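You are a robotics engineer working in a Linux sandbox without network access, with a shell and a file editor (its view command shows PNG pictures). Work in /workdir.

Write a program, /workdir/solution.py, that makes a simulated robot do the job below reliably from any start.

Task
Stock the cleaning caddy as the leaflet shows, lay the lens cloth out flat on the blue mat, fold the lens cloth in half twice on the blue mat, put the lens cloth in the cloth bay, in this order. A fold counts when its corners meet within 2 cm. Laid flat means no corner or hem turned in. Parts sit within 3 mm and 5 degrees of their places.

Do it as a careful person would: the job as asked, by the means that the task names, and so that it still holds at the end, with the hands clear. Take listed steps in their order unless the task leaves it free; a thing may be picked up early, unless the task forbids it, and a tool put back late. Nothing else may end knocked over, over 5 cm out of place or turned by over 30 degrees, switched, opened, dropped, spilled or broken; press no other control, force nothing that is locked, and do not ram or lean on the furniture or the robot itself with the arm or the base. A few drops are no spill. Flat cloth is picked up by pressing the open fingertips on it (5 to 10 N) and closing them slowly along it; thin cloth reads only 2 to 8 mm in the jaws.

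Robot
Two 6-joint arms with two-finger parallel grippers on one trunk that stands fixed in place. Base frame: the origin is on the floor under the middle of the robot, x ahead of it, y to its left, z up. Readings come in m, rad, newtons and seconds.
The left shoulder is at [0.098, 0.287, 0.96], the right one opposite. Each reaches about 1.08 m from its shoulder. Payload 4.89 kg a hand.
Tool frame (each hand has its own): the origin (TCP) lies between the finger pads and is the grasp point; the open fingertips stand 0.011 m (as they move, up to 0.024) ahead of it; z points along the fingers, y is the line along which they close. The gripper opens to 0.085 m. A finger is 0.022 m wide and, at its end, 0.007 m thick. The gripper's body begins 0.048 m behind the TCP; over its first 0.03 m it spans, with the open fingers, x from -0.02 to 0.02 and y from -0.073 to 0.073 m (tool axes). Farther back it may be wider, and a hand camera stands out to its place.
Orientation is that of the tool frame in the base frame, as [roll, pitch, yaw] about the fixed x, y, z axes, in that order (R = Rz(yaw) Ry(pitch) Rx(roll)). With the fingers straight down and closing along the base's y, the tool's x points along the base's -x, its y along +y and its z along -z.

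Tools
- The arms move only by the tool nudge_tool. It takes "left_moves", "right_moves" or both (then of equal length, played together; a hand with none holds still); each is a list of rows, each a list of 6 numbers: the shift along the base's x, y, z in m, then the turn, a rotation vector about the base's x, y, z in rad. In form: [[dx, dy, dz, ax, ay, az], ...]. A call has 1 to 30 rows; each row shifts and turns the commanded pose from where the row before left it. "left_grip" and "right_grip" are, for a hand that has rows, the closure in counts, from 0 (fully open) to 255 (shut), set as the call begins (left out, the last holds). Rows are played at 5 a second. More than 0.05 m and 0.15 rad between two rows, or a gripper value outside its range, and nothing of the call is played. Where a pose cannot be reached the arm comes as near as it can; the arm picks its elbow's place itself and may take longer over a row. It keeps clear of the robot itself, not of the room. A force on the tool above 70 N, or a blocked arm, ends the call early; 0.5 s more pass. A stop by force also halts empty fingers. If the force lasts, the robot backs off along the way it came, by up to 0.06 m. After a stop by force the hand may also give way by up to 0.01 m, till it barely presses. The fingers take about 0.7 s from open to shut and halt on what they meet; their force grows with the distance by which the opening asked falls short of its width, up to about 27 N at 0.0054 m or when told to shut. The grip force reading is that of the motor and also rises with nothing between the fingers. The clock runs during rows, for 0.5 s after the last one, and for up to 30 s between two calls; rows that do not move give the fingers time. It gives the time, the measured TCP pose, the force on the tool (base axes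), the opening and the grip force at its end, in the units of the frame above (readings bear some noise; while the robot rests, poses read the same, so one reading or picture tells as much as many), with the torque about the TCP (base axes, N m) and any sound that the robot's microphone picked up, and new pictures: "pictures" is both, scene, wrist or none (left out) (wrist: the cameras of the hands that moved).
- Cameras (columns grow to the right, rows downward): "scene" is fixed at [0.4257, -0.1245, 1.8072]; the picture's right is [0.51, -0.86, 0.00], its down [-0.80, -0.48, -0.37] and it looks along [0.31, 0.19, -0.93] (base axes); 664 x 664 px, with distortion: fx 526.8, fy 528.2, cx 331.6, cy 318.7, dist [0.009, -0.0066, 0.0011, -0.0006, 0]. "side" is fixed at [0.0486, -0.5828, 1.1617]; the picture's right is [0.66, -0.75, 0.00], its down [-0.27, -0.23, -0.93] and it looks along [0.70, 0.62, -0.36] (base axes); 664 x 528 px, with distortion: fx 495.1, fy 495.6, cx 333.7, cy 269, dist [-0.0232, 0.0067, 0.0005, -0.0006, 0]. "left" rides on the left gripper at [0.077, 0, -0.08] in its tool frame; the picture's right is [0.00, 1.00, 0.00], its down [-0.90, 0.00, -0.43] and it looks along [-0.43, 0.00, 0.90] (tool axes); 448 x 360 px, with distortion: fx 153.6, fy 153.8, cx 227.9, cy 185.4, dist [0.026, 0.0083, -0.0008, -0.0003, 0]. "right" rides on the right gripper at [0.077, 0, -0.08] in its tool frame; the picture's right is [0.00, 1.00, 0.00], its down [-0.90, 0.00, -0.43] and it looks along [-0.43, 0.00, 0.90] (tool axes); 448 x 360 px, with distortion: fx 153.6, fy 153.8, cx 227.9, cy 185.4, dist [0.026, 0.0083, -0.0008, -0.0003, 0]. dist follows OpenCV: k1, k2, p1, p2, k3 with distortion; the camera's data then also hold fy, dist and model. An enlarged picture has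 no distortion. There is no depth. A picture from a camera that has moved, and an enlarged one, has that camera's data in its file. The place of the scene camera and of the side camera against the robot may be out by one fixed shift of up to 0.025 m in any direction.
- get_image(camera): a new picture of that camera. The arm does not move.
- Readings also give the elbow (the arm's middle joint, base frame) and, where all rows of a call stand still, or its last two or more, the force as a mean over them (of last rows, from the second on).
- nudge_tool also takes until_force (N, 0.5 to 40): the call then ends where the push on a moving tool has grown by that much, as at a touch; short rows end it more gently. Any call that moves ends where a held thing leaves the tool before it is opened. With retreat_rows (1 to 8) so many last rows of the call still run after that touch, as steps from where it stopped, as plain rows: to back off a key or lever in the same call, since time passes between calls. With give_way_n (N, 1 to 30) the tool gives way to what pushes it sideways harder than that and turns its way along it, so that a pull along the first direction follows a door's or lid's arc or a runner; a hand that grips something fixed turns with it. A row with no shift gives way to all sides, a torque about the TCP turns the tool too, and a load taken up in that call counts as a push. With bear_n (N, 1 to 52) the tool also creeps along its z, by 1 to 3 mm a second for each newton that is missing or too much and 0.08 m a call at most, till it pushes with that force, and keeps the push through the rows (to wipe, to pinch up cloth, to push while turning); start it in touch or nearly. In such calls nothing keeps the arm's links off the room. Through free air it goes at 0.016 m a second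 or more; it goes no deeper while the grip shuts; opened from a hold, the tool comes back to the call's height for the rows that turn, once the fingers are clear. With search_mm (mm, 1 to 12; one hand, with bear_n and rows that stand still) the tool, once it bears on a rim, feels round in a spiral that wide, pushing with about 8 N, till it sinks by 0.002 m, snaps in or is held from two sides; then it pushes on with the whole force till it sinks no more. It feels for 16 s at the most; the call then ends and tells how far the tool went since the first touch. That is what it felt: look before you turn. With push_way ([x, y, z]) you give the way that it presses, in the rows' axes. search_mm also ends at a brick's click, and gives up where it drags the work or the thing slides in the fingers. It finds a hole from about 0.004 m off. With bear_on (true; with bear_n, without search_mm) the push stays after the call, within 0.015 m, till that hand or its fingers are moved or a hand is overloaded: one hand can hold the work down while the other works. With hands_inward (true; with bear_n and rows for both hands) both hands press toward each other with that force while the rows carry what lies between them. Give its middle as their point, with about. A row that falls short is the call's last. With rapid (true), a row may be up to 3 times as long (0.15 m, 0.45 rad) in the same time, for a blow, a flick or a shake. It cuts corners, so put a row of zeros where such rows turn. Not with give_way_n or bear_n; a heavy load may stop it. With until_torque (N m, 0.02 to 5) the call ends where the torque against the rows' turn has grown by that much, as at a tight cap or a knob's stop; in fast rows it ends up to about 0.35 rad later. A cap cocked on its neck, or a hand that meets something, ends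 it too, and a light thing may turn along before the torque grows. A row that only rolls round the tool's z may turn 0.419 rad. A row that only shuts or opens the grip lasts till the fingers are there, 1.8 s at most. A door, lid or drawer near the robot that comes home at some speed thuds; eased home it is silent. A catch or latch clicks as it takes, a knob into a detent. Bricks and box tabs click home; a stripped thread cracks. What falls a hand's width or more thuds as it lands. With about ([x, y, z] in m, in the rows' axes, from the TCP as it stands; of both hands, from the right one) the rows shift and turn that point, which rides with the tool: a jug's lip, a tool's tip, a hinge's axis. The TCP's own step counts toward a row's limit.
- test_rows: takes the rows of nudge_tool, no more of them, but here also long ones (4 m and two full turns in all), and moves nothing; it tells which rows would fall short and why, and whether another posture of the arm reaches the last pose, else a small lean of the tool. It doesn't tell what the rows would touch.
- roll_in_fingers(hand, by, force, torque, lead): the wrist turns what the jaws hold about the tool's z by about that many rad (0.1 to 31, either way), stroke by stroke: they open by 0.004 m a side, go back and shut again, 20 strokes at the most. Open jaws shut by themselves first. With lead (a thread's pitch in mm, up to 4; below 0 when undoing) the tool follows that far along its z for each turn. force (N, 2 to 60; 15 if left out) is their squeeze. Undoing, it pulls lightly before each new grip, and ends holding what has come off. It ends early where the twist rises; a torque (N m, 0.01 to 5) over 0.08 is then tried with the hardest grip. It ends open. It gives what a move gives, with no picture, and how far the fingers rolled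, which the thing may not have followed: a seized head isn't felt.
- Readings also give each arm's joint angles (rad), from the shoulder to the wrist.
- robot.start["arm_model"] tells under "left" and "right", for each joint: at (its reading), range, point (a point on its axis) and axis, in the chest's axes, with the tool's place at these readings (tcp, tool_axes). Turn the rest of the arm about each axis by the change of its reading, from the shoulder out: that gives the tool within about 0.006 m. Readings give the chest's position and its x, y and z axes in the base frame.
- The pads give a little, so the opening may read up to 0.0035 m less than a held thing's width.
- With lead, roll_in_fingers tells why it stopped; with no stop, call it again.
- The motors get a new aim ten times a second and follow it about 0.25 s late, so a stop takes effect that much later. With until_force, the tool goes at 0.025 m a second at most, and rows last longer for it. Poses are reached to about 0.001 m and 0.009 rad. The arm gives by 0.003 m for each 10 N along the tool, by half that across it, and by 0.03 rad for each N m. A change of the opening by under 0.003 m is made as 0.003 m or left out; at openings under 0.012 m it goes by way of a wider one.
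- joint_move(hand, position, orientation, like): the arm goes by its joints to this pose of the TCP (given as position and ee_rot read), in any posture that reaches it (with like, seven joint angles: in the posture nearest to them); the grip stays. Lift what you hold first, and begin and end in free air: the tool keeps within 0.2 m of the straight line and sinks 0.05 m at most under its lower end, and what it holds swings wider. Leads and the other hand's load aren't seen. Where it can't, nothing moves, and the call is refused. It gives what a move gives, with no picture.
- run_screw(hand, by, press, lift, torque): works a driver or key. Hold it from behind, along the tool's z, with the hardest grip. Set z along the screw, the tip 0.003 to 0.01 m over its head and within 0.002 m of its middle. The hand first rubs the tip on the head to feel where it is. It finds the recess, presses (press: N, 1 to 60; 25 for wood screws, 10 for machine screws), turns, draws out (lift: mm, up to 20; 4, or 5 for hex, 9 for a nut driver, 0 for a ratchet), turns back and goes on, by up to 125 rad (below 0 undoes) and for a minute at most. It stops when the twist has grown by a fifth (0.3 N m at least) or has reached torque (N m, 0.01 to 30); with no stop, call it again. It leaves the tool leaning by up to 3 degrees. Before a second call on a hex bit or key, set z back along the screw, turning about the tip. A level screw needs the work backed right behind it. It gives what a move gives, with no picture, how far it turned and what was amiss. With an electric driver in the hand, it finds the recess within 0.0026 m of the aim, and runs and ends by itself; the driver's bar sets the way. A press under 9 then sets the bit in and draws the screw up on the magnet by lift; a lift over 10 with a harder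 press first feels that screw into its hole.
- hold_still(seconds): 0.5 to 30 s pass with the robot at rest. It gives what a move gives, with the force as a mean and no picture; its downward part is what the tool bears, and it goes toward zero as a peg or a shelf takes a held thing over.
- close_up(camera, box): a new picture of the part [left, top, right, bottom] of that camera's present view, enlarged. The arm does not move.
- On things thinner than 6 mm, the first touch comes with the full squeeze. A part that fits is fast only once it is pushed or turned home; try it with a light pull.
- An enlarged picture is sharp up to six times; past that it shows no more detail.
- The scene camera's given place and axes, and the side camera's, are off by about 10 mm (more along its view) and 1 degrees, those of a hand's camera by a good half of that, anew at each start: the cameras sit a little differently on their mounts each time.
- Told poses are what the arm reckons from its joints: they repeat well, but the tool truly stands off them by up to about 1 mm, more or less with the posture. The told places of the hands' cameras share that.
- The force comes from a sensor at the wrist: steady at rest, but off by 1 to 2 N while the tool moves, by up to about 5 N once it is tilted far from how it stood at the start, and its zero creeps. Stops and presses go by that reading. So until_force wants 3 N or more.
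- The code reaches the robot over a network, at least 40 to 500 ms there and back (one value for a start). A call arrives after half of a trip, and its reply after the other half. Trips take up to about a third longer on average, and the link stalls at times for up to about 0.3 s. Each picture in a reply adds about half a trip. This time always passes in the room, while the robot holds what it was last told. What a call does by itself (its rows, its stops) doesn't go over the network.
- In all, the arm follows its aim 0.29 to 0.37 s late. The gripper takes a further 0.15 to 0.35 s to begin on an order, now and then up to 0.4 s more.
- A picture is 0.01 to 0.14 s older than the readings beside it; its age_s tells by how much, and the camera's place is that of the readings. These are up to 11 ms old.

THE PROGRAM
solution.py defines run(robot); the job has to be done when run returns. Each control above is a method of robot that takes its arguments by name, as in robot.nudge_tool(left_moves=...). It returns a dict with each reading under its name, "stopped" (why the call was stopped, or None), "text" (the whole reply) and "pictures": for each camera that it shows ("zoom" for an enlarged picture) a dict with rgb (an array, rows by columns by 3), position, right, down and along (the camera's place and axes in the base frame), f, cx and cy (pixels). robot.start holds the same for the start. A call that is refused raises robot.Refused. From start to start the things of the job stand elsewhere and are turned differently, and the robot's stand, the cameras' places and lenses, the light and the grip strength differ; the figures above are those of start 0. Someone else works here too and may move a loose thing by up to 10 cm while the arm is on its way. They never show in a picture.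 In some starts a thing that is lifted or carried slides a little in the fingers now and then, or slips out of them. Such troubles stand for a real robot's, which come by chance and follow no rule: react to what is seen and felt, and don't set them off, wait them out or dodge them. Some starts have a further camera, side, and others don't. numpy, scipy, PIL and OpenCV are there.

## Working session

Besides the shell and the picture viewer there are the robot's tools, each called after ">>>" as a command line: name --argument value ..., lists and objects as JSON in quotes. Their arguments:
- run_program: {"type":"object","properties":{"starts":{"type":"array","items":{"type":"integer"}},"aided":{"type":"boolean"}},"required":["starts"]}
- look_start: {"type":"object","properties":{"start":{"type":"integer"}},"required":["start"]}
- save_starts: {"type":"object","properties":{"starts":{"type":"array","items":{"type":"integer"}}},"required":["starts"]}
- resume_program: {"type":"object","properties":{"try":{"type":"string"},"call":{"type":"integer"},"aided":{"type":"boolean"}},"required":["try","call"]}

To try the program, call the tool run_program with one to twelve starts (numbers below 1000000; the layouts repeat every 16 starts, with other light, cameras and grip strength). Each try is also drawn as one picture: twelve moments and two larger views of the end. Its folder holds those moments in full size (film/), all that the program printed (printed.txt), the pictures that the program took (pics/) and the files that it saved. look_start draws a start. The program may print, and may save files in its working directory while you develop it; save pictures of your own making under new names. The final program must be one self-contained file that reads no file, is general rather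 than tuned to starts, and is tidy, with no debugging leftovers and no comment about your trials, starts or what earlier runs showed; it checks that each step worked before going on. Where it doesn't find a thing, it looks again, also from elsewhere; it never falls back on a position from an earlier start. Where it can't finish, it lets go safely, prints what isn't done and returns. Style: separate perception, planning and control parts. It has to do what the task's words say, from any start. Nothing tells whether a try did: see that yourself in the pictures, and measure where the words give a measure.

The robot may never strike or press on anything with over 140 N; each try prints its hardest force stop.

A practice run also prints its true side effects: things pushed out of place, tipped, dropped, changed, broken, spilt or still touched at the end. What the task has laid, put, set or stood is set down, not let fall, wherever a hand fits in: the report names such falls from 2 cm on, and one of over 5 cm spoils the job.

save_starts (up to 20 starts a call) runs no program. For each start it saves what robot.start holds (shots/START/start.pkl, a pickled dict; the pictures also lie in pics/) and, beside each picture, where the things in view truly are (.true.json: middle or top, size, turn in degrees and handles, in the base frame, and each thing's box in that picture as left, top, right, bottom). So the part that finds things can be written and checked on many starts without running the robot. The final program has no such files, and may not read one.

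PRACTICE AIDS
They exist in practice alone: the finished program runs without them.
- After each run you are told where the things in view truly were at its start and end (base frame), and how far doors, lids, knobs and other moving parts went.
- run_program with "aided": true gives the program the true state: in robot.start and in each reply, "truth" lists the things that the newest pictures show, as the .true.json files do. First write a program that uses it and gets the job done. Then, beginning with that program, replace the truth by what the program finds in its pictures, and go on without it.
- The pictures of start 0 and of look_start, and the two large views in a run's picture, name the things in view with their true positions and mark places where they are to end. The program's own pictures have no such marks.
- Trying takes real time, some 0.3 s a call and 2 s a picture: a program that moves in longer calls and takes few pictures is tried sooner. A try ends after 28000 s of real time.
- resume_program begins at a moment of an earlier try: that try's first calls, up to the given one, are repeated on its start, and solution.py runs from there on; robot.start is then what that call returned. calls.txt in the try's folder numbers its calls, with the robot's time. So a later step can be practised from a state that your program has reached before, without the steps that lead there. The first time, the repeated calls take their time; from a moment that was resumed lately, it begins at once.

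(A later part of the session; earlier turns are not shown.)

>>> run_program --starts '[77,79,80,81,82,83,84,85,86,87,88,89]' --aided true

```text
start 77: the program ran to its end; ended at 521 s after 246 calls; force stops 5, the hardest at 109 N; side effects: cc cleaner on the floor; cc rinse on the floor; cc swabs on the floor; cc brush on the floor; cc tissue on the floor; picture: runs/051_start77/film.png
truly, at the start (base frame, m): cleaning caddy middle [0.843, -0.288, 0.757], turned -151.0 degrees; lens cleaner bottle middle [0.678, 0.263, 0.786], turned -14.0 degrees; rinse bottle middle [0.656, 0.201, 0.786], turned 150.0 degrees; air blower middle [0.857, 0.455, 0.801], turned 11.0 degrees; swab tube middle [0.781, 0.26, 0.782], turned -53.0 degrees; lens brush middle [0.817, 0.161, 0.787], turned -98.0 degrees; loupe middle [0.723, 0.409, 0.767], turned -57.0 degrees; lens tissue pack middle [0.736, 0.175, 0.776], turned 180.0 degrees; lens cloth middle [0.887, 0.239, 0.747], its own corners [[0.874, 0.336, 0.756], [0.871, 0.108, 0.743], [0.895, 0.278, 0.744], [0.895, 0.183, 0.757]], 34% lying open; blue mat top [0.818, -0.075, 0.742], turned -90.0 degrees; cloth bay top [0.812, -0.23, 0.746], turned -151.0 degrees
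truly, at the end (base frame, m): cleaning caddy middle [0.936, -0.339, 0.756], turned -93.0 degrees; lens cleaner bottle middle [0.538, 0.306, 0.018], turned -104.0 degrees; rinse bottle middle [0.52, 0.377, 0.018], turned 170.0 degrees; air blower middle [0.857, 0.455, 0.801], turned 11.0 degrees; swab tube middle [-0.04, 0.365, 0.015], turned -96.0 degrees; lens brush middle [0.492, 0.151, 0.012], turned -169.0 degrees; loupe middle [0.723, 0.409, 0.767], turned -56.0 degrees; lens tissue pack middle [0.522, 0.036, 0.011], turned -168.0 degrees; lens cloth middle [0.819, -0.076, 0.747], its own corners [[0.665, 0.082, 0.743], [0.956, 0.064, 0.743], [0.954, -0.215, 0.753], [0.685, -0.216, 0.743]], 87% lying open; blue mat top [0.818, -0.075, 0.742], turned -90.0 degrees; cloth bay top [1.002, -0.342, 0.767], turned -93.0 degrees; leaflet middle [1.204, -0.176, 0.873], turned -90.0 degrees

start 79: the program ran to its end; ended at 335 s after 166 calls; force stops 0; side effects: cc cleaner on the floor; cc rinse on the floor; cc brush on the floor; cc loupe on the floor; cc tissue on the floor; picture: runs/051_start79/film.png
truly, at the start (base frame, m): cleaning caddy middle [0.797, -0.316, 0.757], turned 174.0 degrees; lens cleaner bottle middle [0.732, 0.125, 0.786], turned -106.0 degrees; rinse bottle middle [0.705, 0.235, 0.786], turned -34.0 degrees; air blower middle [0.844, 0.424, 0.801], turned 172.0 degrees; swab tube middle [0.763, 0.375, 0.782], turned -76.0 degrees; lens brush middle [0.784, 0.122, 0.787], turned -87.0 degrees; loupe middle [0.789, 0.305, 0.767], turned -111.0 degrees; lens tissue pack middle [0.857, 0.113, 0.776], turned 90.0 degrees; lens cloth middle [0.956, 0.209, 0.747], its own corners [[0.944, 0.301, 0.756], [0.939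, 0.083, 0.741], [0.964, 0.247, 0.744], [0.966, 0.154, 0.757]], 35% lying open; blue mat top [0.868, -0.125, 0.742], turned -90.0 degrees; cloth bay top [0.804, -0.25, 0.747], turned 174.0 degrees
truly, at the end (base frame, m): cleaning caddy middle [0.829, -0.506, 0.755], turned -91.0 degrees; lens cleaner bottle middle [0.479, 0.175, 0.046], turned -74.0 degrees; rinse bottle middle [0.324, 0.43, 0.018], turned 47.0 degrees; air blower middle [0.844, 0.424, 0.801], turned 172.0 degrees; swab tube middle [0.763, 0.375, 0.782], turned -76.0 degrees; lens brush middle [0.296, 0.0, 0.012], turned -169.0 degrees; loupe middle [0.481, 0.356, 0.027], turned -106.0 degrees; lens tissue pack middle [0.531, 0.095, 0.011], turned 24.0 degrees; lens cloth middle [0.788, -0.034, 0.746], its own corners [[0.634, -0.103, 0.737], [0.928, -0.099, 0.756], [0.924, -0.094, 0.758], [0.638, -0.104, 0.742]], 51% lying open; blue mat top [0.868, -0.125, 0.742], turned -90.0 degrees; cloth bay top [0.763, -0.506, 0.744], turned -91.0 degrees

start 80: the program ran to its end; ended at 509 s after 274 calls; force stops 0; side effects: cc cleaner on the floor; cc rinse on the floor; cc blower on the floor; cc swabs on the floor; cc blower was dropped, not set down; cc rinse was dropped, not set down; picture: runs/051_start80/film.png
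truly, at the start (base frame, m): cleaning caddy middle [0.836, -0.302, 0.756], turned -15.0 degrees; lens cleaner bottle middle [0.793, 0.251, 0.786], turned 87.0 degrees; rinse bottle middle [0.762, 0.351, 0.786], turned 49.0 degrees; air blower middle [0.713, 0.224, 0.801], turned 127.0 degrees; swab tube middle [0.655, 0.355, 0.782], turned 132.0 degrees; lens brush middle [0.679, 0.547, 0.787], turned -170.0 degrees; loupe middle [0.779, 0.509, 0.767], turned 140.0 degrees; lens tissue pack middle [0.764, 0.445, 0.776], turned -10.0 degrees; lens cloth middle [0.885, 0.273, 0.747], its own corners [[0.877, 0.367, 0.756], [0.86, 0.147, 0.743], [0.894, 0.311, 0.744], [0.891, 0.218, 0.756]], 35% lying open; blue mat top [0.818, -0.025, 0.742], turned -90.0 degrees; cloth bay top [0.819, -0.365, 0.745], turned -15.0 degrees
truly, at the end (base frame, m): cleaning caddy middle [0.773, -0.246, 0.757], turned -90.0 degrees; lens cleaner bottle middle [0.449, 0.441, 0.018], turned 12.0 degrees; rinse bottle middle [-0.31, 1.78, 0.018], turned -69.0 degrees; air blower middle [1.121, -0.008, 0.024], turned 143.0 degrees; swab tube middle [0.503, 0.492, 0.015], turned -179.0 degrees; lens brush middle [0.679, 0.547, 0.787], turned -170.0 degrees; loupe middle [0.779, 0.509, 0.767], turned 140.0 degrees; lens tissue pack middle [0.764, 0.445, 0.776], turned -10.0 degrees; lens cloth middle [0.71, -0.246, 0.755], its own corners [[0.792, -0.307, 0.759], [0.78, -0.297, 0.746], [0.776, -0.308, 0.749], [0.78, -0.317, 0.752]], 24% lying open; blue mat top [0.818, -0.025, 0.742], turned -90.0 degrees; cloth bay top [0.707, -0.246, 0.746], turned -90.0 degrees; leaflet middle [1.154, -0.06, 0.873], turned -94.0 degrees

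start 81: the program ran to its end; ended at 521 s after 237 calls; force stops 0; side effects: cc cleaner on the floor; cc rinse on the floor; cc swabs on the floor; cc brush on the floor; cc loupe on the floor; cc tissue on the floor; picture: runs/051_start81/film.png
truly, at the start (base frame, m): cleaning caddy middle [0.748, -0.5, 0.755], turned 2.0 degrees; lens cleaner bottle middle [0.803, 0.126, 0.786], turned 124.0 degrees; rinse bottle middle [0.762, 0.287, 0.786], turned 41.0 degrees; air blower middle [0.738, 0.406, 0.801], turned -100.0 degrees; swab tube middle [0.842, 0.359, 0.782], turned -139.0 degrees; lens brush middle [0.694, 0.305, 0.787], turned 165.0 degrees; loupe middle [0.661, 0.241, 0.767], turned -180.0 degrees; lens tissue pack middle [0.66, 0.157, 0.776], turned -102.0 degrees; lens cloth middle [0.906, 0.209, 0.747], its own corners [[0.894, 0.301, 0.756], [0.889, 0.083, 0.741], [0.914, 0.247, 0.744], [0.916, 0.154, 0.757]], 35% lying open; blue mat top [0.818, -0.125, 0.742], turned -90.0 degrees; cloth bay top [0.75, -0.566, 0.744], turned 2.0 degrees
truly, at the end (base frame, m): cleaning caddy middle [0.779, -0.505, 0.755], turned -90.0 degrees; lens cleaner bottle middle [0.556, 0.291, 0.018], turned -68.0 degrees; rinse bottle middle [0.481, 0.363, 0.046], turned 61.0 degrees; air blower middle [0.738, 0.406, 0.801], turned -100.0 degrees; swab tube middle [1.26, 0.255, 0.015], turned -173.0 degrees; lens brush middle [-1.05, 0.206, 0.012], turned 0.0 degrees; loupe middle [0.466, 0.231, 0.027], turned 164.0 degrees; lens tissue pack middle [0.473, 0.182, 0.036], turned -79.0 degrees; lens cloth middle [0.784, -0.114, 0.744], its own corners [[0.943, -0.273, 0.743], [0.663, -0.263, 0.743], [0.639, 0.022, 0.76], [0.927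, 0.022, 0.743]], 97% lying open; blue mat top [0.818, -0.125, 0.742], turned -90.0 degrees; cloth bay top [0.713, -0.505, 0.744], turned -90.0 degrees; leaflet middle [1.146, -0.141, 0.873], turned -93.0 degrees

start 82: the program ran to its end; ended at 287 s after 189 calls; force stops 1, the hardest at 96 N; side effects: cc cleaner on the floor; cc rinse on the floor; cc swabs on the floor; cc loupe on the floor; cc tissue on the floor; picture: runs/051_start82/film.png
truly, at the start (base frame, m): cleaning caddy middle [0.825, -0.462, 0.755], turned 7.0 degrees; lens cleaner bottle middle [0.737, 0.232, 0.786], turned -125.0 degrees; rinse bottle middle [0.705, 0.131, 0.787], turned -165.0 degrees; air blower middle [0.877, 0.423, 0.801], turned 94.0 degrees; swab tube middle [0.677, 0.19, 0.782], turned 110.0 degrees; lens brush middle [0.914, 0.489, 0.787], turned 180.0 degrees; loupe middle [0.718, 0.394, 0.767], turned -62.0 degrees; lens tissue pack middle [0.818, 0.272, 0.776], turned 48.0 degrees; lens cloth middle [0.956, 0.259, 0.747], its own corners [[0.944, 0.351, 0.756], [0.939, 0.133, 0.741], [0.964, 0.297, 0.744], [0.966, 0.204, 0.757]], 35% lying open; blue mat top [0.868, -0.075, 0.742], turned -90.0 degrees; cloth bay top [0.834, -0.528, 0.744], turned 7.0 degrees
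truly, at the end (base frame, m): cleaning caddy middle [0.828, -0.454, 0.755], turned -90.0 degrees; lens cleaner bottle middle [0.925, 0.034, 0.018], turned -2.0 degrees; rinse bottle middle [0.637, 0.316, 0.018], turned 63.0 degrees; air blower middle [0.877, 0.423, 0.801], turned 94.0 degrees; swab tube middle [0.43, 0.298, 0.015], turned -131.0 degrees; lens brush middle [0.914, 0.489, 0.787], turned 180.0 degrees; loupe middle [0.48, 0.444, 0.027], turned -50.0 degrees; lens tissue pack middle [0.48, 0.322, 0.036], turned 66.0 degrees; lens cloth middle [0.951, -0.308, 0.766], its own corners [[1.043, -0.336, 0.758], [0.968, -0.335, 0.741], [0.852, -0.429, 0.769], [0.875, -0.266, 0.741]], 32% lying open; blue mat top [0.868, -0.075, 0.742], turned -90.0 degrees; cloth bay top [0.762, -0.453, 0.744], turned -90.0 degrees

start 83: the program ran to its end; ended at 356 s after 206 calls; force stops 0; side effects: cc cleaner on the floor; cc rinse on the floor; cc blower on the floor; cc swabs on the floor; cc brush on the floor; cc loupe on the floor; picture: runs/051_start83/film.png
truly, at the start (base frame, m): cleaning caddy middle [0.934, -0.315, 0.757], turned 166.0 degrees; lens cleaner bottle middle [0.828, 0.141, 0.786], turned -151.0 degrees; rinse bottle middle [0.694, 0.27, 0.786], turned 1.0 degrees; air blower middle [0.764, 0.269, 0.801], turned -110.0 degrees; swab tube middle [0.788, 0.378, 0.782], turned 87.0 degrees; lens brush middle [0.679, 0.149, 0.787], turned 100.0 degrees; loupe middle [0.702, 0.395, 0.767], turned -155.0 degrees; lens tissue pack middle [0.75, 0.144, 0.776], turned 6.0 degrees; lens cloth middle [0.969, 0.25, 0.747], its own corners [[0.96, 0.342, 0.756], [0.947, 0.125, 0.742], [0.979, 0.288, 0.744], [0.977,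 0.195, 0.757]], 35% lying open; blue mat top [0.868, -0.125, 0.742], turned -90.0 degrees; cloth bay top [0.95, -0.251, 0.747], turned 166.0 degrees
truly, at the end (base frame, m): cleaning caddy middle [0.828, -0.507, 0.755], turned -90.0 degrees; lens cleaner bottle middle [0.479, 0.192, 0.046], turned -128.0 degrees; rinse bottle middle [0.453, 0.385, 0.018], turned -47.0 degrees; air blower middle [0.406, 0.314, 0.024], turned -86.0 degrees; swab tube middle [0.529, 0.47, 0.015], turned 161.0 degrees; lens brush middle [0.542, 0.149, 0.012], turned -163.0 degrees; loupe middle [0.388, 0.407, 0.021], turned 62.0 degrees; lens tissue pack middle [0.693, 0.416, 0.036], turned 69.0 degrees; lens cloth middle [0.773, -0.004, 0.748], its own corners [[0.842, -0.072, 0.763], [0.848, -0.054, 0.746], [0.851, -0.074, 0.744], [0.855, -0.057, 0.756]], 28% lying open; blue mat top [0.868, -0.125, 0.742], turned -90.0 degrees; cloth bay top [0.762, -0.507, 0.744], turned -90.0 degrees

start 84: the program ran to its end; ended at 442 s after 257 calls; force stops 0; side effects: cc cleaner on the floor; cc rinse on the floor; cc brush on the floor; cc tissue on the floor; picture: runs/051_start84/film.png
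truly, at the start (base frame, m): cleaning caddy middle [0.833, -0.379, 0.756], turned -70.0 degrees; lens cleaner bottle middle [0.802, 0.173, 0.786], turned 117.0 degrees; rinse bottle middle [0.692, 0.273, 0.786], turned 37.0 degrees; air blower middle [0.818, 0.427, 0.801], turned -68.0 degrees; swab tube middle [0.656, 0.445, 0.782], turned -152.0 degrees; lens brush middle [0.659, 0.169, 0.787], turned 160.0 degrees; loupe middle [0.727, 0.434, 0.767], turned 180.0 degrees; lens tissue pack middle [0.77, 0.244, 0.776], turned 6.0 degrees; lens cloth middle [0.906, 0.259, 0.747], its own corners [[0.894, 0.351, 0.756], [0.889, 0.133, 0.741], [0.914, 0.297, 0.744], [0.916, 0.204, 0.757]], 35% lying open; blue mat top [0.818, -0.075, 0.742], turned -90.0 degrees; cloth bay top [0.771, -0.402, 0.745], turned -70.0 degrees
truly, at the end (base frame, m): cleaning caddy middle [0.773, -0.237, 0.757], turned -91.0 degrees; lens cleaner bottle middle [0.869, -0.496, 0.018], turned -37.0 degrees; rinse bottle middle [0.653, 1.694, 0.018], turned -95.0 degrees; air blower middle [0.818, 0.427, 0.801], turned -68.0 degrees; swab tube middle [0.656, 0.445, 0.782], turned -152.0 degrees; lens brush middle [0.519, 0.163, 0.012], turned -145.0 degrees; loupe middle [0.727, 0.434, 0.767], turned 180.0 degrees; lens tissue pack middle [0.438, 0.134, 0.011], turned -44.0 degrees; lens cloth middle [0.709, -0.239, 0.755], its own corners [[0.774, -0.306, 0.758], [0.779, -0.302, 0.747], [0.793, -0.294, 0.747], [0.788, -0.298, 0.753]], 26% lying open; blue mat top [0.818, -0.075, 0.742], turned -90.0 degrees; cloth bay top [0.707, -0.236, 0.746], turned -91.0 degrees; leaflet middle [1.148, -0.132, 0.873], turned -90.0 degrees

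start 85: the program ran to its end; ended at 521 s after 276 calls; force stops 1, the hardest at 70 N; side effects: cc cleaner on the floor; cc rinse on the floor; cc blower on the floor; cc brush on the floor; cc tissue on the floor; cc cloth is still touched; picture: runs/051_start85/film.png
truly, at the start (base frame, m): cleaning caddy middle [0.792, -0.235, 0.757], turned 150.0 degrees; lens cleaner bottle middle [0.787, 0.214, 0.786], turned 135.0 degrees; rinse bottle middle [0.674, 0.153, 0.786], turned -128.0 degrees; air blower middle [0.704, 0.36, 0.801], turned 109.0 degrees; swab tube middle [0.721, 0.241, 0.782], turned -17.0 degrees; lens brush middle [0.623, 0.247, 0.787], turned -171.0 degrees; loupe middle [0.835, 0.475, 0.767], turned 164.0 degrees; lens tissue pack middle [0.782, 0.373, 0.776], turned 177.0 degrees; lens cloth middle [0.906, 0.259, 0.747], its own corners [[0.894, 0.351, 0.756], [0.889, 0.133, 0.741], [0.914, 0.297, 0.744], [0.916, 0.204, 0.757]], 35% lying open; blue mat top [0.818, -0.075, 0.742], turned -90.0 degrees; cloth bay top [0.825, -0.177, 0.747], turned 150.0 degrees
truly, at the end (base frame, m): cleaning caddy middle [0.773, -0.226, 0.757], turned -90.0 degrees; lens cleaner bottle middle [0.508, 0.4, 0.018], turned 159.0 degrees; rinse bottle middle [0.481, 0.205, 0.046], turned -104.0 degrees; air blower middle [0.487, 0.576, 0.024], turned 176.0 degrees; swab tube middle [0.107, 0.129, 0.088], turned -123.0 degrees; lens brush middle [0.537, 0.307, 0.012], turned -77.0 degrees; loupe middle [0.835, 0.475, 0.767], turned 164.0 degrees; lens tissue pack middle [0.479, 0.435, 0.036], turned -158.0 degrees; lens cloth middle [0.785, 0.006, 0.759], its own corners [[0.821, -0.076, 0.792], [0.817, -0.061, 0.769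], [0.82, -0.059, 0.758], [0.821, -0.073, 0.772]], 24% lying open; blue mat top [0.818, -0.075, 0.742], turned -90.0 degrees; cloth bay top [0.707, -0.226, 0.746], turned -90.0 degrees; leaflet middle [1.141, -0.012, 0.873], turned -85.0 degrees

start 86: the program ran to its end; ended at 526 s after 266 calls; force stops 1, the hardest at 84 N; side effects: cc cleaner on the floor; cc rinse on the floor; cc blower on the floor; cc swabs on the floor; cc brush on the floor; cc tissue on the floor; picture: runs/051_start86/film.png
truly, at the start (base frame, m): cleaning caddy middle [0.843, -0.274, 0.756], turned -172.0 degrees; lens cleaner bottle middle [0.772, 0.504, 0.786], turned 102.0 degrees; rinse bottle middle [0.64, 0.395, 0.786], turned 120.0 degrees; air blower middle [0.745, 0.399, 0.801], turned -9.0 degrees; swab tube middle [0.64, 0.33, 0.782], turned -84.0 degrees; lens brush middle [0.651, 0.464, 0.787], turned 94.0 degrees; loupe middle [0.705, 0.258, 0.767], turned -180.0 degrees; lens tissue pack middle [0.627, 0.246, 0.776], turned 33.0 degrees; lens cloth middle [0.907, 0.359, 0.747], its own corners [[0.894, 0.451, 0.756], [0.889, 0.233, 0.741], [0.914, 0.397, 0.744], [0.916, 0.304, 0.757]], 35% lying open; blue mat top [0.818, 0.025, 0.742], turned -90.0 degrees; cloth bay top [0.834, -0.209, 0.746], turned -172.0 degrees
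truly, at the end (base frame, m): cleaning caddy middle [0.778, -0.359, 0.755], turned -90.0 degrees; lens cleaner bottle middle [0.48, 0.554, 0.046], turned 83.0 degrees; rinse bottle middle [0.612, 0.398, 0.018], turned -169.0 degrees; air blower middle [0.052, 0.258, 0.024], turned 80.0 degrees; swab tube middle [-2.298, 2.738, 0.015], turned -78.0 degrees; lens brush middle [1.233, 0.642, 0.012], turned 1.0 degrees; loupe middle [0.48, 0.307, 0.099], turned -180.0 degrees; lens tissue pack middle [0.48, 0.295, 0.036], turned 55.0 degrees; lens cloth middle [0.803, 0.069, 0.747], its own corners [[0.664, -0.099, 0.748], [0.947, -0.049, 0.758], [0.914, 0.214, 0.748], [0.65, 0.161, 0.743]], 83% lying open; blue mat top [0.818, 0.025, 0.742], turned -90.0 degrees; cloth bay top [0.712, -0.359, 0.744], turned -90.0 degrees; leaflet middle [1.153, 0.067, 0.873], turned -96.0 degrees

start 87: the program ran to its end; ended at 520 s after 273 calls; force stops 0; side effects: cc cleaner on the floor; cc rinse on the floor; cc blower on the floor; cc swabs on the floor; cc brush on the floor; cc tissue on the floor; picture: runs/051_start87/film.png
truly, at the start (base frame, m): cleaning caddy middle [0.915, -0.357, 0.757], turned 169.0 degrees; lens cleaner bottle middle [0.714, 0.214, 0.786], turned 21.0 degrees; rinse bottle middle [0.835, 0.273, 0.786], turned -78.0 degrees; air blower middle [0.77, 0.35, 0.801], turned 89.0 degrees; swab tube middle [0.784, 0.2, 0.782], turned -33.0 degrees; lens brush middle [0.663, 0.001, 0.787], turned 158.0 degrees; loupe middle [0.761, 0.423, 0.767], turned 106.0 degrees; lens tissue pack middle [0.781, 0.121, 0.776], turned 124.0 degrees; lens cloth middle [0.956, 0.209, 0.747], its own corners [[0.944, 0.301, 0.756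], [0.939, 0.083, 0.741], [0.964, 0.247, 0.744], [0.966, 0.154, 0.757]], 35% lying open; blue mat top [0.868, -0.125, 0.742], turned -90.0 degrees; cloth bay top [0.928, -0.292, 0.746], turned 169.0 degrees
truly, at the end (base frame, m): cleaning caddy middle [0.827, -0.507, 0.755], turned -90.0 degrees; lens cleaner bottle middle [1.32, -0.054, 0.018], turned -8.0 degrees; rinse bottle middle [0.194, 0.477, 0.018], turned 71.0 degrees; air blower middle [0.398, -0.059, 0.024], turned 14.0 degrees; swab tube middle [0.509, 0.543, 0.015], turned 178.0 degrees; lens brush middle [0.551, 0.064, 0.012], turned 96.0 degrees; loupe middle [0.761, 0.423, 0.767], turned 106.0 degrees; lens tissue pack middle [0.48, 0.172, 0.036], turned 113.0 degrees; lens cloth middle [0.767, -0.025, 0.749], its own corners [[0.844, -0.1, 0.751], [0.84, -0.094, 0.743], [0.833, -0.08, 0.766], [0.837, -0.091, 0.753]], 26% lying open; blue mat top [0.868, -0.125, 0.742], turned -90.0 degrees; cloth bay top [0.761, -0.507, 0.744], turned -90.0 degrees; leaflet middle [1.19, -0.051, 0.873], turned -94.0 degrees

start 88: the program ran to its end; ended at 521 s after 277 calls; force stops 1, the hardest at 70 N; side effects: cc rinse on the floor; cc blower on the floor; cc swabs on the floor; cc brush on the floor; cc tissue on the floor; picture: runs/051_start88/film.png
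truly, at the start (base frame, m): cleaning caddy middle [0.825, -0.312, 0.757], turned 54.0 degrees; lens cleaner bottle middle [0.688, 0.447, 0.786], turned -2.0 degrees; rinse bottle middle [0.701, 0.133, 0.786], turned -79.0 degrees; air blower middle [0.873, 0.402, 0.801], turned 1.0 degrees; swab tube middle [0.78, 0.204, 0.782], turned -33.0 degrees; lens brush middle [0.675, 0.184, 0.787], turned 79.0 degrees; loupe middle [0.78, 0.476, 0.767], turned -174.0 degrees; lens tissue pack middle [0.653, 0.286, 0.776], turned 173.0 degrees; lens cloth middle [0.906, 0.259, 0.747], its own corners [[0.894, 0.351, 0.756], [0.889, 0.133, 0.741], [0.914, 0.297, 0.744], [0.916, 0.204, 0.757]], 35% lying open; blue mat top [0.818, -0.075, 0.742], turned -90.0 degrees; cloth bay top [0.878, -0.351, 0.745], turned 54.0 degrees
truly, at the end (base frame, m): cleaning caddy middle [0.777, -0.457, 0.755], turned -89.0 degrees; lens cleaner bottle middle [0.688, 0.447, 0.786], turned -2.0 degrees; rinse bottle middle [1.06, 0.475, 0.018], turned 9.0 degrees; air blower middle [0.827, -0.139, 0.024], turned -59.0 degrees; swab tube middle [0.828, 0.462, 0.015], turned -90.0 degrees; lens brush middle [-3.041, -1.495, 0.012], turned -161.0 degrees; loupe middle [0.78, 0.476, 0.767], turned -174.0 degrees; lens tissue pack middle [0.458, 0.368, 0.011], turned -125.0 degrees; lens cloth middle [0.728, 0.02, 0.746], its own corners [[0.881, -0.04, 0.759], [0.592, -0.049, 0.742], [0.592, -0.055, 0.735], [0.887, -0.022, 0.746]], 49% lying open; blue mat top [0.818, -0.075, 0.742], turned -90.0 degrees; cloth bay top [0.711, -0.458, 0.744], turned -89.0 degrees

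start 89: the program ran to its end; ended at 526 s after 256 calls; force stops 0; side effects: cc cleaner on the floor; cc rinse on the floor; cc blower on the floor; cc swabs on the floor; cc brush on the floor; cc loupe on the floor; picture: runs/051_start89/film.png
truly, at the start (base frame, m): cleaning caddy middle [0.832, -0.337, 0.756], turned 79.0 degrees; lens cleaner bottle middle [0.714, 0.154, 0.786], turned -172.0 degrees; rinse bottle middle [0.656, 0.181, 0.786], turned 99.0 degrees; air blower middle [0.704, 0.376, 0.801], turned 114.0 degrees; swab tube middle [0.796, 0.314, 0.782], turned -21.0 degrees; lens brush middle [0.729, 0.278, 0.787], turned -1.0 degrees; loupe middle [0.65, 0.258, 0.767], turned -124.0 degrees; lens tissue pack middle [0.787, 0.182, 0.776], turned -29.0 degrees; lens cloth middle [0.957, 0.312, 0.747], its own corners [[0.923, 0.398, 0.756], [0.971, 0.184, 0.743], [0.956, 0.35, 0.744], [0.98, 0.261, 0.757]], 35% lying open; blue mat top [0.818, -0.075, 0.742], turned -90.0 degrees; cloth bay top [0.897, -0.35, 0.745], turned 79.0 degrees
truly, at the end (base frame, m): cleaning caddy middle [0.778, -0.454, 0.755], turned -91.0 degrees; lens cleaner bottle middle [1.0, 0.333, 0.018], turned -127.0 degrees; rinse bottle middle [0.121, 0.242, 0.018], turned -180.0 degrees; air blower middle [0.543, 0.325, 0.03], turned -54.0 degrees; swab tube middle [0.15, 0.456, 0.015], turned 158.0 degrees; lens brush middle [0.18, 0.233, 0.012], turned -57.0 degrees; loupe middle [0.498, 0.307, 0.021], turned -170.0 degrees; lens tissue pack middle [0.48, 0.232, 0.036], turned -18.0 degrees; lens cloth middle [0.872, -0.122, 0.746], its own corners [[1.005, 0.028, 0.743], [1.012, -0.221, 0.75], [0.76, -0.275, 0.742], [0.708, 0.01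, 0.743]], 88% lying open; blue mat top [0.818, -0.075, 0.742], turned -90.0 degrees; cloth bay top [0.712, -0.453, 0.744], turned -91.0 degrees; leaflet middle [1.148, -0.101, 0.873], turned -90.0 degrees
```

```bash
cd /workdir; for n in 77 79 80 81 82 83 84 85 86 87 88 89; do echo "== $n"; grep -E '^GAP (f|held|rel|hang)|VARIANT| r1 | x | f1 | f2 |TROUB|taut|smoothed|stopped|RESULT|follow|beyond' runs/051_start$n/log.txt | sed -e 's/; the comm.*//' -e 's/array//g' -e 's/ flat False//' -e 's/chords//' | grep -v 'GAP r1' | cut -c1-135; done > /tmp/o.txt; wc /tmp/o.txt; head -170 /tmp/o.txt
```

```text
  287  3819 20497 /tmp/o.txt
== 77
VARIANT {'sm': {'depth': 0.055, 'stroke': 0.07, 'open': 0.0, 'force': 4, 'stages': (), 'pull': 4}, 'let': (0.022, 0.085), 'fu': 'vp'}
[60 102] x spread 0.307 open 0.35  [0.238 0.182 0.074 0.245] size [0.227 0.243]
taut 0.278 [0.0024, 0.0024]
[100 199] r1 spread 0.922 open 0.98  [0.291 0.277 0.289 0.293] size [0.298 0.311] flat True
   smoothed -1 [([ 16.1, -15.7,   1.1]), ([-18.3,  16.5,   6. ])] [0.0, 0.2]
   [109 220] stopped: stopped in row 6 (right hand): the force on the tool passed its limit at 91 N (the readings are from
[111 220] x spread 0.463 open 0.41  [0.333 0.206 0.337 0.214] size [0.12  0.536]
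   [122 241] stopped: stopped in row 5 (right hand): the force on the tool passed its limit at 92 N (the readings are from
[124 241] x spread 0.320 open 0.29  [0.15  0.192 0.523 0.212] size [0.08  0.542]
   [127 247] stopped: stopped in row 1 (left hand): the force on the tool passed its limit at 71 N (the readings are from 
   [135 260] stopped: stopped in row 4 (right hand): the force on the tool passed its limit at 109 N (the readings are fro
[137 260] f2 spread 0.091 open 0.27  [0.14  0.085 0.062 0.137] size [0.103 0.171]
GAP f2   rel B: C (-94 -133   4) D (-133  20 -47) A (-72 -116   4) zB -1 max xy 163 xyz 166
   [138 265] stopped: stopped in row 12 (left hand): the force on the tool passed its limit at 70 N (the readings are from
[142 272] f2 spread 0.227 open 0.27  [0.116 0.107 0.151 0.162] size [0.149 0.199]
GAP f2   rel B: C (-94 -133   4) D (-133  20 -47) A (-72 -116   4) zB -1 max xy 163 xyz 166
[154 302] x spread 0.299 open 0.33  [0.07  0.224 0.193 0.179] size [0.199 0.215]
[169 341] x spread 0.464 open 0.5  [0.169 0.309 0.25  0.156] size [0.181 0.348]
[185 375] x spread 0.422 open 0.49  [0.136 0.16  0.254 0.362] size [0.207 0.363]
taut 0.248 [0.0024, 0.0035]
[202 418] r1 spread 0.802 open 0.86  [0.271 0.275 0.279 0.282] size [0.282 0.301]
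   smoothed -1 [([ 1.6, -1.8,  3.3]), ([-5.1,  6.8,  3.9])] [0.0, 0.3]
[213 442] x spread 0.680 open 0.73  [0.284 0.282 0.217 0.248] size [0.278 0.291]
taut 0.260 [0.0021, 0.0024]
[231 480] r1 spread 0.748 open 0.81  [0.25  0.263 0.254 0.27 ] size [0.274 0.287]
taut 0.269 [0.0028, 0.0028]
TROUBLE time
== 79
VARIANT {'sm': {'depth': 0.05, 'stroke': 0.012, 'open': 0.02, 'force': 9, 'stages': (0.038, 0.055), 'pull': 5}, 'let': (0.035, 0.085), 
[60 97] x spread 0.311 open 0.35  [0.241 0.181 0.071 0.248] size [0.217 0.255]
taut 0.272 [0.0014, 0.002]
[108 214] r1 spread 0.951 open 1.0  [0.295 0.286 0.293 0.291] size [0.305 0.316] flat True
   smoothed -1 [([ 3.5, -3.3,  5.3]), ([-2.2,  2.6,  4.1])] [0.0, 0.2]
[123 250] r1 spread 0.945 open 1.0  [0.292 0.282 0.295 0.292] size [0.305 0.31 ] flat True
   smoothed 1 [([-3.2,  0.1,  5. ]), ([3.4, 4. , 5.8])] [0.56, 0.0]
[138 278] r1 spread 0.954 open 1.0  [0.293 0.288 0.295 0.294] size [0.307 0.317] flat True
[166 334] f1 spread 0.464 open 0.51  [0.289 0.131 0.295 0.145] size [0.15  0.307]
GAP f1   D-A (  4  -1   5) C-B ( -4   5   2)
RESULT False
== 80
VARIANT {'sm': {'depth': 0.045, 'stroke': 0.02, 'open': 0.0, 'force': 4, 'stages': (), 'pull': 4}, 'let': (0.007, 0.038), 'fu': 'vp'}
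[56 88] x spread 0.308 open 0.35  [0.24  0.18  0.072 0.25 ] size [0.224 0.246]
taut 0.284 [0.0019, 0.0017]
[104 207] r1 spread 0.929 open 0.99  [0.281 0.289 0.297 0.293] size [0.298 0.316] flat True
   smoothed -1 [([ 1.3, -2.9,  4. ]), ([-2. ,  2.1,  3.3])] [0.0, 0.08]
[115 230] r1 spread 0.911 open 0.97  [0.281 0.294 0.293 0.289] size [0.297 0.303]
   smoothed 1 [([-3.6, -3.3,  5.4]), ([3.1, 2.6, 3.8])] [0.28, 0.0]
[126 251] r1 spread 0.924 open 0.99  [0.283 0.299 0.297 0.294] size [0.302 0.317] flat True
   [132 263] stopped: stopped in row 1 (left hand): the held thing left the tool
[148 294] f1 spread 0.483 open 0.53  [0.294 0.138 0.297 0.139] size [0.161 0.301]
GAP f1   D-A (  9   7   2) C-B (  3   3  15)
[170 329] f2 spread 0.255 open 0.28  [0.144 0.152 0.14  0.159] size [0.148 0.169]
GAP f2   rel B: C (  1  -2   5) D ( -2 -16  10) A (  1 -13  10) zB 1 max xy 16 xyz 19
[173 332] f2 spread 0.255 open 0.28  [0.144 0.152 0.14  0.159] size [0.149 0.169]
GAP f2   rel B: C (  1  -2   5) D ( -2 -16  10) A (  1 -13  10) zB 1 max xy 16 xyz 19
beyond [0.3842 0.0432]
[207 388] f2 spread 0.255 open 0.28  [0.143 0.154 0.14  0.159] size [0.149 0.169]
GAP f2   rel B: C (  1  -2   5) D ( -2 -16  10) A (  1 -13  10) zB 1 max xy 16 xyz 19
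GAP hang rel B: C ( -5  -4  14) D (  0 -10  21) A (-14  -3  38) zB 198 max xy 16 xyz 41
GAP held rel B: C ( -1  -6  17) D (  6 -12  22) A ( -5  -5  41) zB 10 max xy 13 xyz 42
GAP rel  rel B: C (  5  -8  12) D (  8 -14  15) A ( 12  -7  35) zB 4 max xy 16 xyz 38
[248 464] f2 spread 0.192 open 0.22  [0.139 0.136 0.132 0.136] size [0.143 0.162]
GAP f2   rel B: C (  5  -8  12) D (  8 -14  15) A ( 12  -7  35) zB 4 max xy 16 xyz 38
beyond [-0.0034 -0.0171]
RESULT True
[254 469] f2 spread 0.192 open 0.22  [0.139 0.136 0.132 0.136] size [0.143 0.161]
GAP f2   rel B: C (  5  -8  12) D (  8 -14  15) A ( 12  -7  35) zB 4 max xy 16 xyz 38
   [263 488] stopped: stopped in row 3 (right hand): the held thing left the tool
GAP fu v rel B: C ( -3 -11   4) D (  0 -20   6) A ( 12  -9  19) zB 4 max xy 20 xyz 24
[268 495] f2 spread 0.208 open 0.24  [0.146 0.13  0.129 0.136] size [0.148 0.162]
GAP f2   rel B: C ( -3 -11   4) D (  0 -20   6) A ( 12  -9  19) zB 4 max xy 20 xyz 24
GAP fu p rel B: C ( -4 -11   3) D (  0 -20   6) A ( 12 -10  13) zB 4 max xy 20 xyz 21
== 81
VARIANT {'sm': {'depth': 0.055, 'stroke': 0.06, 'open': 0.025, 'force': 8, 'stages': (0.042,), 'pull': 3}, 'let': (0.022, 0.05), 'fu': 
[64 112] x spread 0.314 open 0.35  [0.037 0.228 0.247 0.231] size [0.226 0.247]
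taut 0.269 [0.0024, 0.002]
[112 240] r1 spread 0.934 open 0.99  [0.296 0.272 0.293 0.28 ] size [0.301 0.315]
   smoothed -1 [([-0.1, -0.3,  0.7]), ([-2.2,  1.3,  3.4])] [0.0, 0.08]
[125 267] r1 spread 0.892 open 0.93  [0.292 0.282 0.28  0.281] size [0.299 0.307]
[128 270] r1 spread 0.892 open 0.93  [0.29  0.283 0.28  0.281] size [0.299 0.307]
taut 0.269 [0.0027, 0.0015]
[146 314] r1 spread 0.763 open 0.81  [0.279 0.256 0.24  0.255] size [0.263 0.291]
   [152 329] stopped: stopped in row 1 (right hand): the held thing left the tool
[160 341] r1 spread 0.755 open 0.81  [0.273 0.27  0.261 0.257] size [0.275 0.281]
taut 0.258 [0.002, 0.0024]
[178 388] r1 spread 0.854 open 0.9  [0.287 0.26  0.278 0.292] size [0.294 0.303]
   smoothed -1 [([ 0.5, -1.5,  2.1]), ([ 0.9, -0.2,  0.2])] [0.0, 0.08]
[191 415] r1 spread 0.848 open 0.9  [0.283 0.259 0.284 0.296] size [0.295 0.32 ]
   smoothed 1 [([-2.6, -1.2,  3.6]), ([ 1.9, -0.1,  0.5])] [0.56, 0.0]
[204 443] r1 spread 0.852 open 0.9  [0.279 0.262 0.284 0.284] size [0.294 0.298]
taut 0.268 [0.0036, 0.0024]
[222 486] r1 spread 0.859 open 0.92  [0.276 0.301 0.274 0.271] size [0.289 0.302]
   smoothed -1 [([ 1.9, -1.8,  3.1]), ([-0.6,  1.3,  3.3])] [0.0, 0.0]
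[235 513] r1 spread 0.902 open 0.97  [0.276 0.292 0.29  0.283] size [0.299 0.312]
TROUBLE time
== 82
VARIANT {'sm': {'depth': 0.055, 'stroke': 0.07, 'open': 0.0, 'force': 4, 'stages': (), 'pull': 4}, 'let': (0.035, 0.05), 'fu': 'vp'}
[60 91] x spread 0.310 open 0.35  [0.242 0.18  0.073 0.247] size [0.224 0.246]
taut 0.279 [0.0023, 0.0019]
[104 182] r1 spread 0.915 open 0.98  [0.293 0.287 0.282 0.291] size [0.302 0.303] flat True
   smoothed -1 [([ 1.8, -2.7,  3.3]), ([-1.5,  2.1,  3.9])] [0.0, 0.56]
[115 203] r1 spread 0.836 open 0.89  [0.296 0.294 0.255 0.274] size [0.3   0.301]
taut 0.266 [0.0023, 0.0023]
[133 242] r1 spread 0.856 open 0.9  [0.285 0.289 0.272 0.266] size [0.287 0.29 ]
   smoothed -1 [([ 16.9, -19.5,   2.3]), ([-18.8,  20.1,   5. ])] [0.0, 0.44]
   [142 260] stopped: stopped in row 5 (right hand): the force on the tool passed its limit at 96 N (the readings are from
[144 260] x spread 0.219 open 0.31  [0.213 0.124 0.112 0.141] size [0.152 0.216]
[147 264] x spread 0.303 open 0.32  [0.246 0.127 0.105 0.175] size [0.175 0.249]
[150 266] x spread 0.303 open 0.32  [0.217 0.13  0.115 0.174] size [0.175 0.249]
[153 267] x spread 0.303 open 0.32  [0.246 0.12  0.11  0.176] size [0.175 0.249]
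[156 269] x spread 0.303 open 0.32  [0.247 0.125 0.106 0.176] size [0.175 0.249]
[159 271] x spread 0.302 open 0.32  [0.218 0.129 0.115 0.174] size [0.174 0.249]
[162 272] x spread 0.302 open 0.32  [0.246 0.125 0.106 0.175] size [0.174 0.249]
[165 274] x spread 0.302 open 0.32  [0.245 0.126 0.105 0.175] size [0.175 0.249]
[168 276] x spread 0.303 open 0.32  [0.246 0.125 0.105 0.176] size [0.175 0.249]
[171 277] x spread 0.303 open 0.32  [0.245 0.126 0.106 0.176] size [0.174 0.249]
[174 279] x spread 0.302 open 0.32  [0.246 0.125 0.105 0.176] size [0.175 0.249]
[177 280] x spread 0.302 open 0.32  [0.247 0.12  0.11  0.176] size [0.175 0.249]
[180 282] x spread 0.302 open 0.32  [0.246 0.127 0.105 0.174] size [0.174 0.249]
[183 284] x spread 0.303 open 0.32  [0.245 0.126 0.106 0.174] size [0.174 0.249]
[186 285] x spread 0.302 open 0.32  [0.217 0.132 0.112 0.175] size [0.174 0.249]
[189 287] x spread 0.303 open 0.32  [0.247 0.119 0.112 0.175] size [0.174 0.249]
TROUBLE the lens cloth does not lie flat
== 83
   [24 34] stopped: stopped in row 4 (left hand): the held thing left the tool
VARIANT {'sm': {'depth': 0.05, 'stroke': 0.012, 'open': 0.02, 'force': 9, 'stages': (0.038, 0.055), 'pull': 5}, 'let': (0.05, 0.06), 'f
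[68 101] x spread 0.313 open 0.35  [0.245 0.18  0.073 0.248] size [0.225 0.248]
taut 0.270 [0.0023, 0.0021]
[112 196] r1 spread 0.884 open 0.95  [0.293 0.283 0.268 0.277] size [0.293 0.32 ]
   smoothed -1 [([ 2.8, -2.9,  5.1]), ([-3.1,  1.1,  6.1])] [0.0, 0.18]
[127 223] r1 spread 0.915 open 0.97  [0.294 0.282 0.27  0.283] size [0.306 0.308]
   smoothed 1 [([-3.9, -2.7,  5.7]), ([3.8, 2.3, 4.7])] [0.58, 0.0]
[142 256] r1 spread 0.918 open 0.98  [0.297 0.281 0.27  0.288] size [0.307 0.311] flat True
   [149 267] stopped: stopped in row 2 (left hand): the held thing left the tool
[156 275] r1 spread 0.895 open 0.96  [0.286 0.279 0.278 0.287] size [0.298 0.311]
[184 327] f1 spread 0.448 open 0.49  [0.281 0.132 0.296 0.145] size [0.146 0.308]
GAP f1   D-A ( -8  15   4) C-B ( -2 -15  -6)
[206 356] f2 spread 0.252 open 0.28  [0.135 0.149 0.14  0.161] size [0.155 0.163]
GAP f2   rel B: C (  3 -20  -2) D (  7  -3  10) A ( -6 -18  17) zB 4 max xy 20 xyz 25
RESULT False
== 84
VARIANT {'sm': {'depth': 0.045, 'stroke': 0.02, 'open': 0.0, 'force': 4, 'stages': (), 'pull': 4}, 'let': (0.022, 0.085), 'fu': 'pv'}
[56 79] x spread 0.309 open 0.35  [0.037 0.228 0.247 0.229] size [0.225 0.246]
taut 0.271 [0.0019, 0.0019]
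[96 168] r1 spread 0.900 open 0.96  [0.295 0.271 0.271 0.285] size [0.294 0.315]
   smoothed -1 [([ 2.5, -2.4,  4.4]), ([-1.9,  2.6,  3.4])] [0.0, 0.0]
[107 189] r1 spread 0.932 open 0.99  [0.296 0.276 0.291 0.291] size [0.3   0.313] flat True
   smoothed 1 [([-3.3, -4.4,  4.5]), ([3.4, 2.7, 3.1])] [0.48, 0.0]
[118 211] r1 spread 0.899 open 0.95  [0.291 0.283 0.295 0.288] size [0.301 0.309]
[145 262] f1 spread 0.462 open 0.51  [0.285 0.118 0.296 0.146] size [0.158 0.301]
GAP f1   D-A (  0  -5   5) C-B (  5  17  -3)
[167 295] f2 spread 0.249 open 0.28  [0.138 0.146 0.146 0.159] size [0.155 0.161]
GAP f2   rel B: C (  7  -6   0) D ( 10   2  14) A (  7   3  20) zB 1 max xy 10 xyz 22
[170 296] f2 spread 0.249 open 0.28  [0.138 0.146 0.147 0.157] size [0.155 0.161]
GAP f2   rel B: C (  7  -6   0) D ( 10   2  14) A (  7   3  20) zB 1 max xy 10 xyz 22
beyond [0.4502 0.0725]
[190 330] f2 spread 0.249 open 0.28  [0.138 0.145 0.146 0.159] size [0.155 0.161]
GAP f2   rel B: C (  7  -6   0) D ( 10   2  14) A (  7   3  20) zB 1 max xy 10 xyz 22
GAP hang rel B: C (  1  -6   2) D ( -6   0  12) A ( -9   0  21) zB 204 max xy 12 xyz 23
GAP held rel B: C (  4  -6   2) D ( -2  -1  13) A ( -3  -2  22) zB 34 max xy 8 xyz 22
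GAP rel  rel B: C (  9  12   0) D (-10  -3  12) A ( -9  -5  34) zB 7 max xy 25 xyz 42
[231 402] f2 spread 0.217 open 0.24  [0.137 0.137 0.133 0.13 ] size [0.151 0.166]
GAP f2   rel B: C (  9  12  -1) D ( -9  -3  12) A ( -8  -5  34) zB 7 max xy 24 xyz 42
beyond [ 0.0001 -0.0159]
RESULT True
[237 405] f2 spread 0.216 open 0.24  [0.136 0.136 0.132 0.131] size [0.15  0.165]
GAP f2   rel B: C (  9  12  -1) D ( -9  -3  12) A ( -8  -5  34) zB 7 max xy 24 xyz 42
GAP fu p rel B: C ( 11  11   3) D (  3   2   7) A ( -4  -5  16) zB 5 max xy 22 xyz 25
[247 423] f2 spread 0.222 open 0.25  [0.128 0.12  0.132 0.166] size [0.154 0.166]
```

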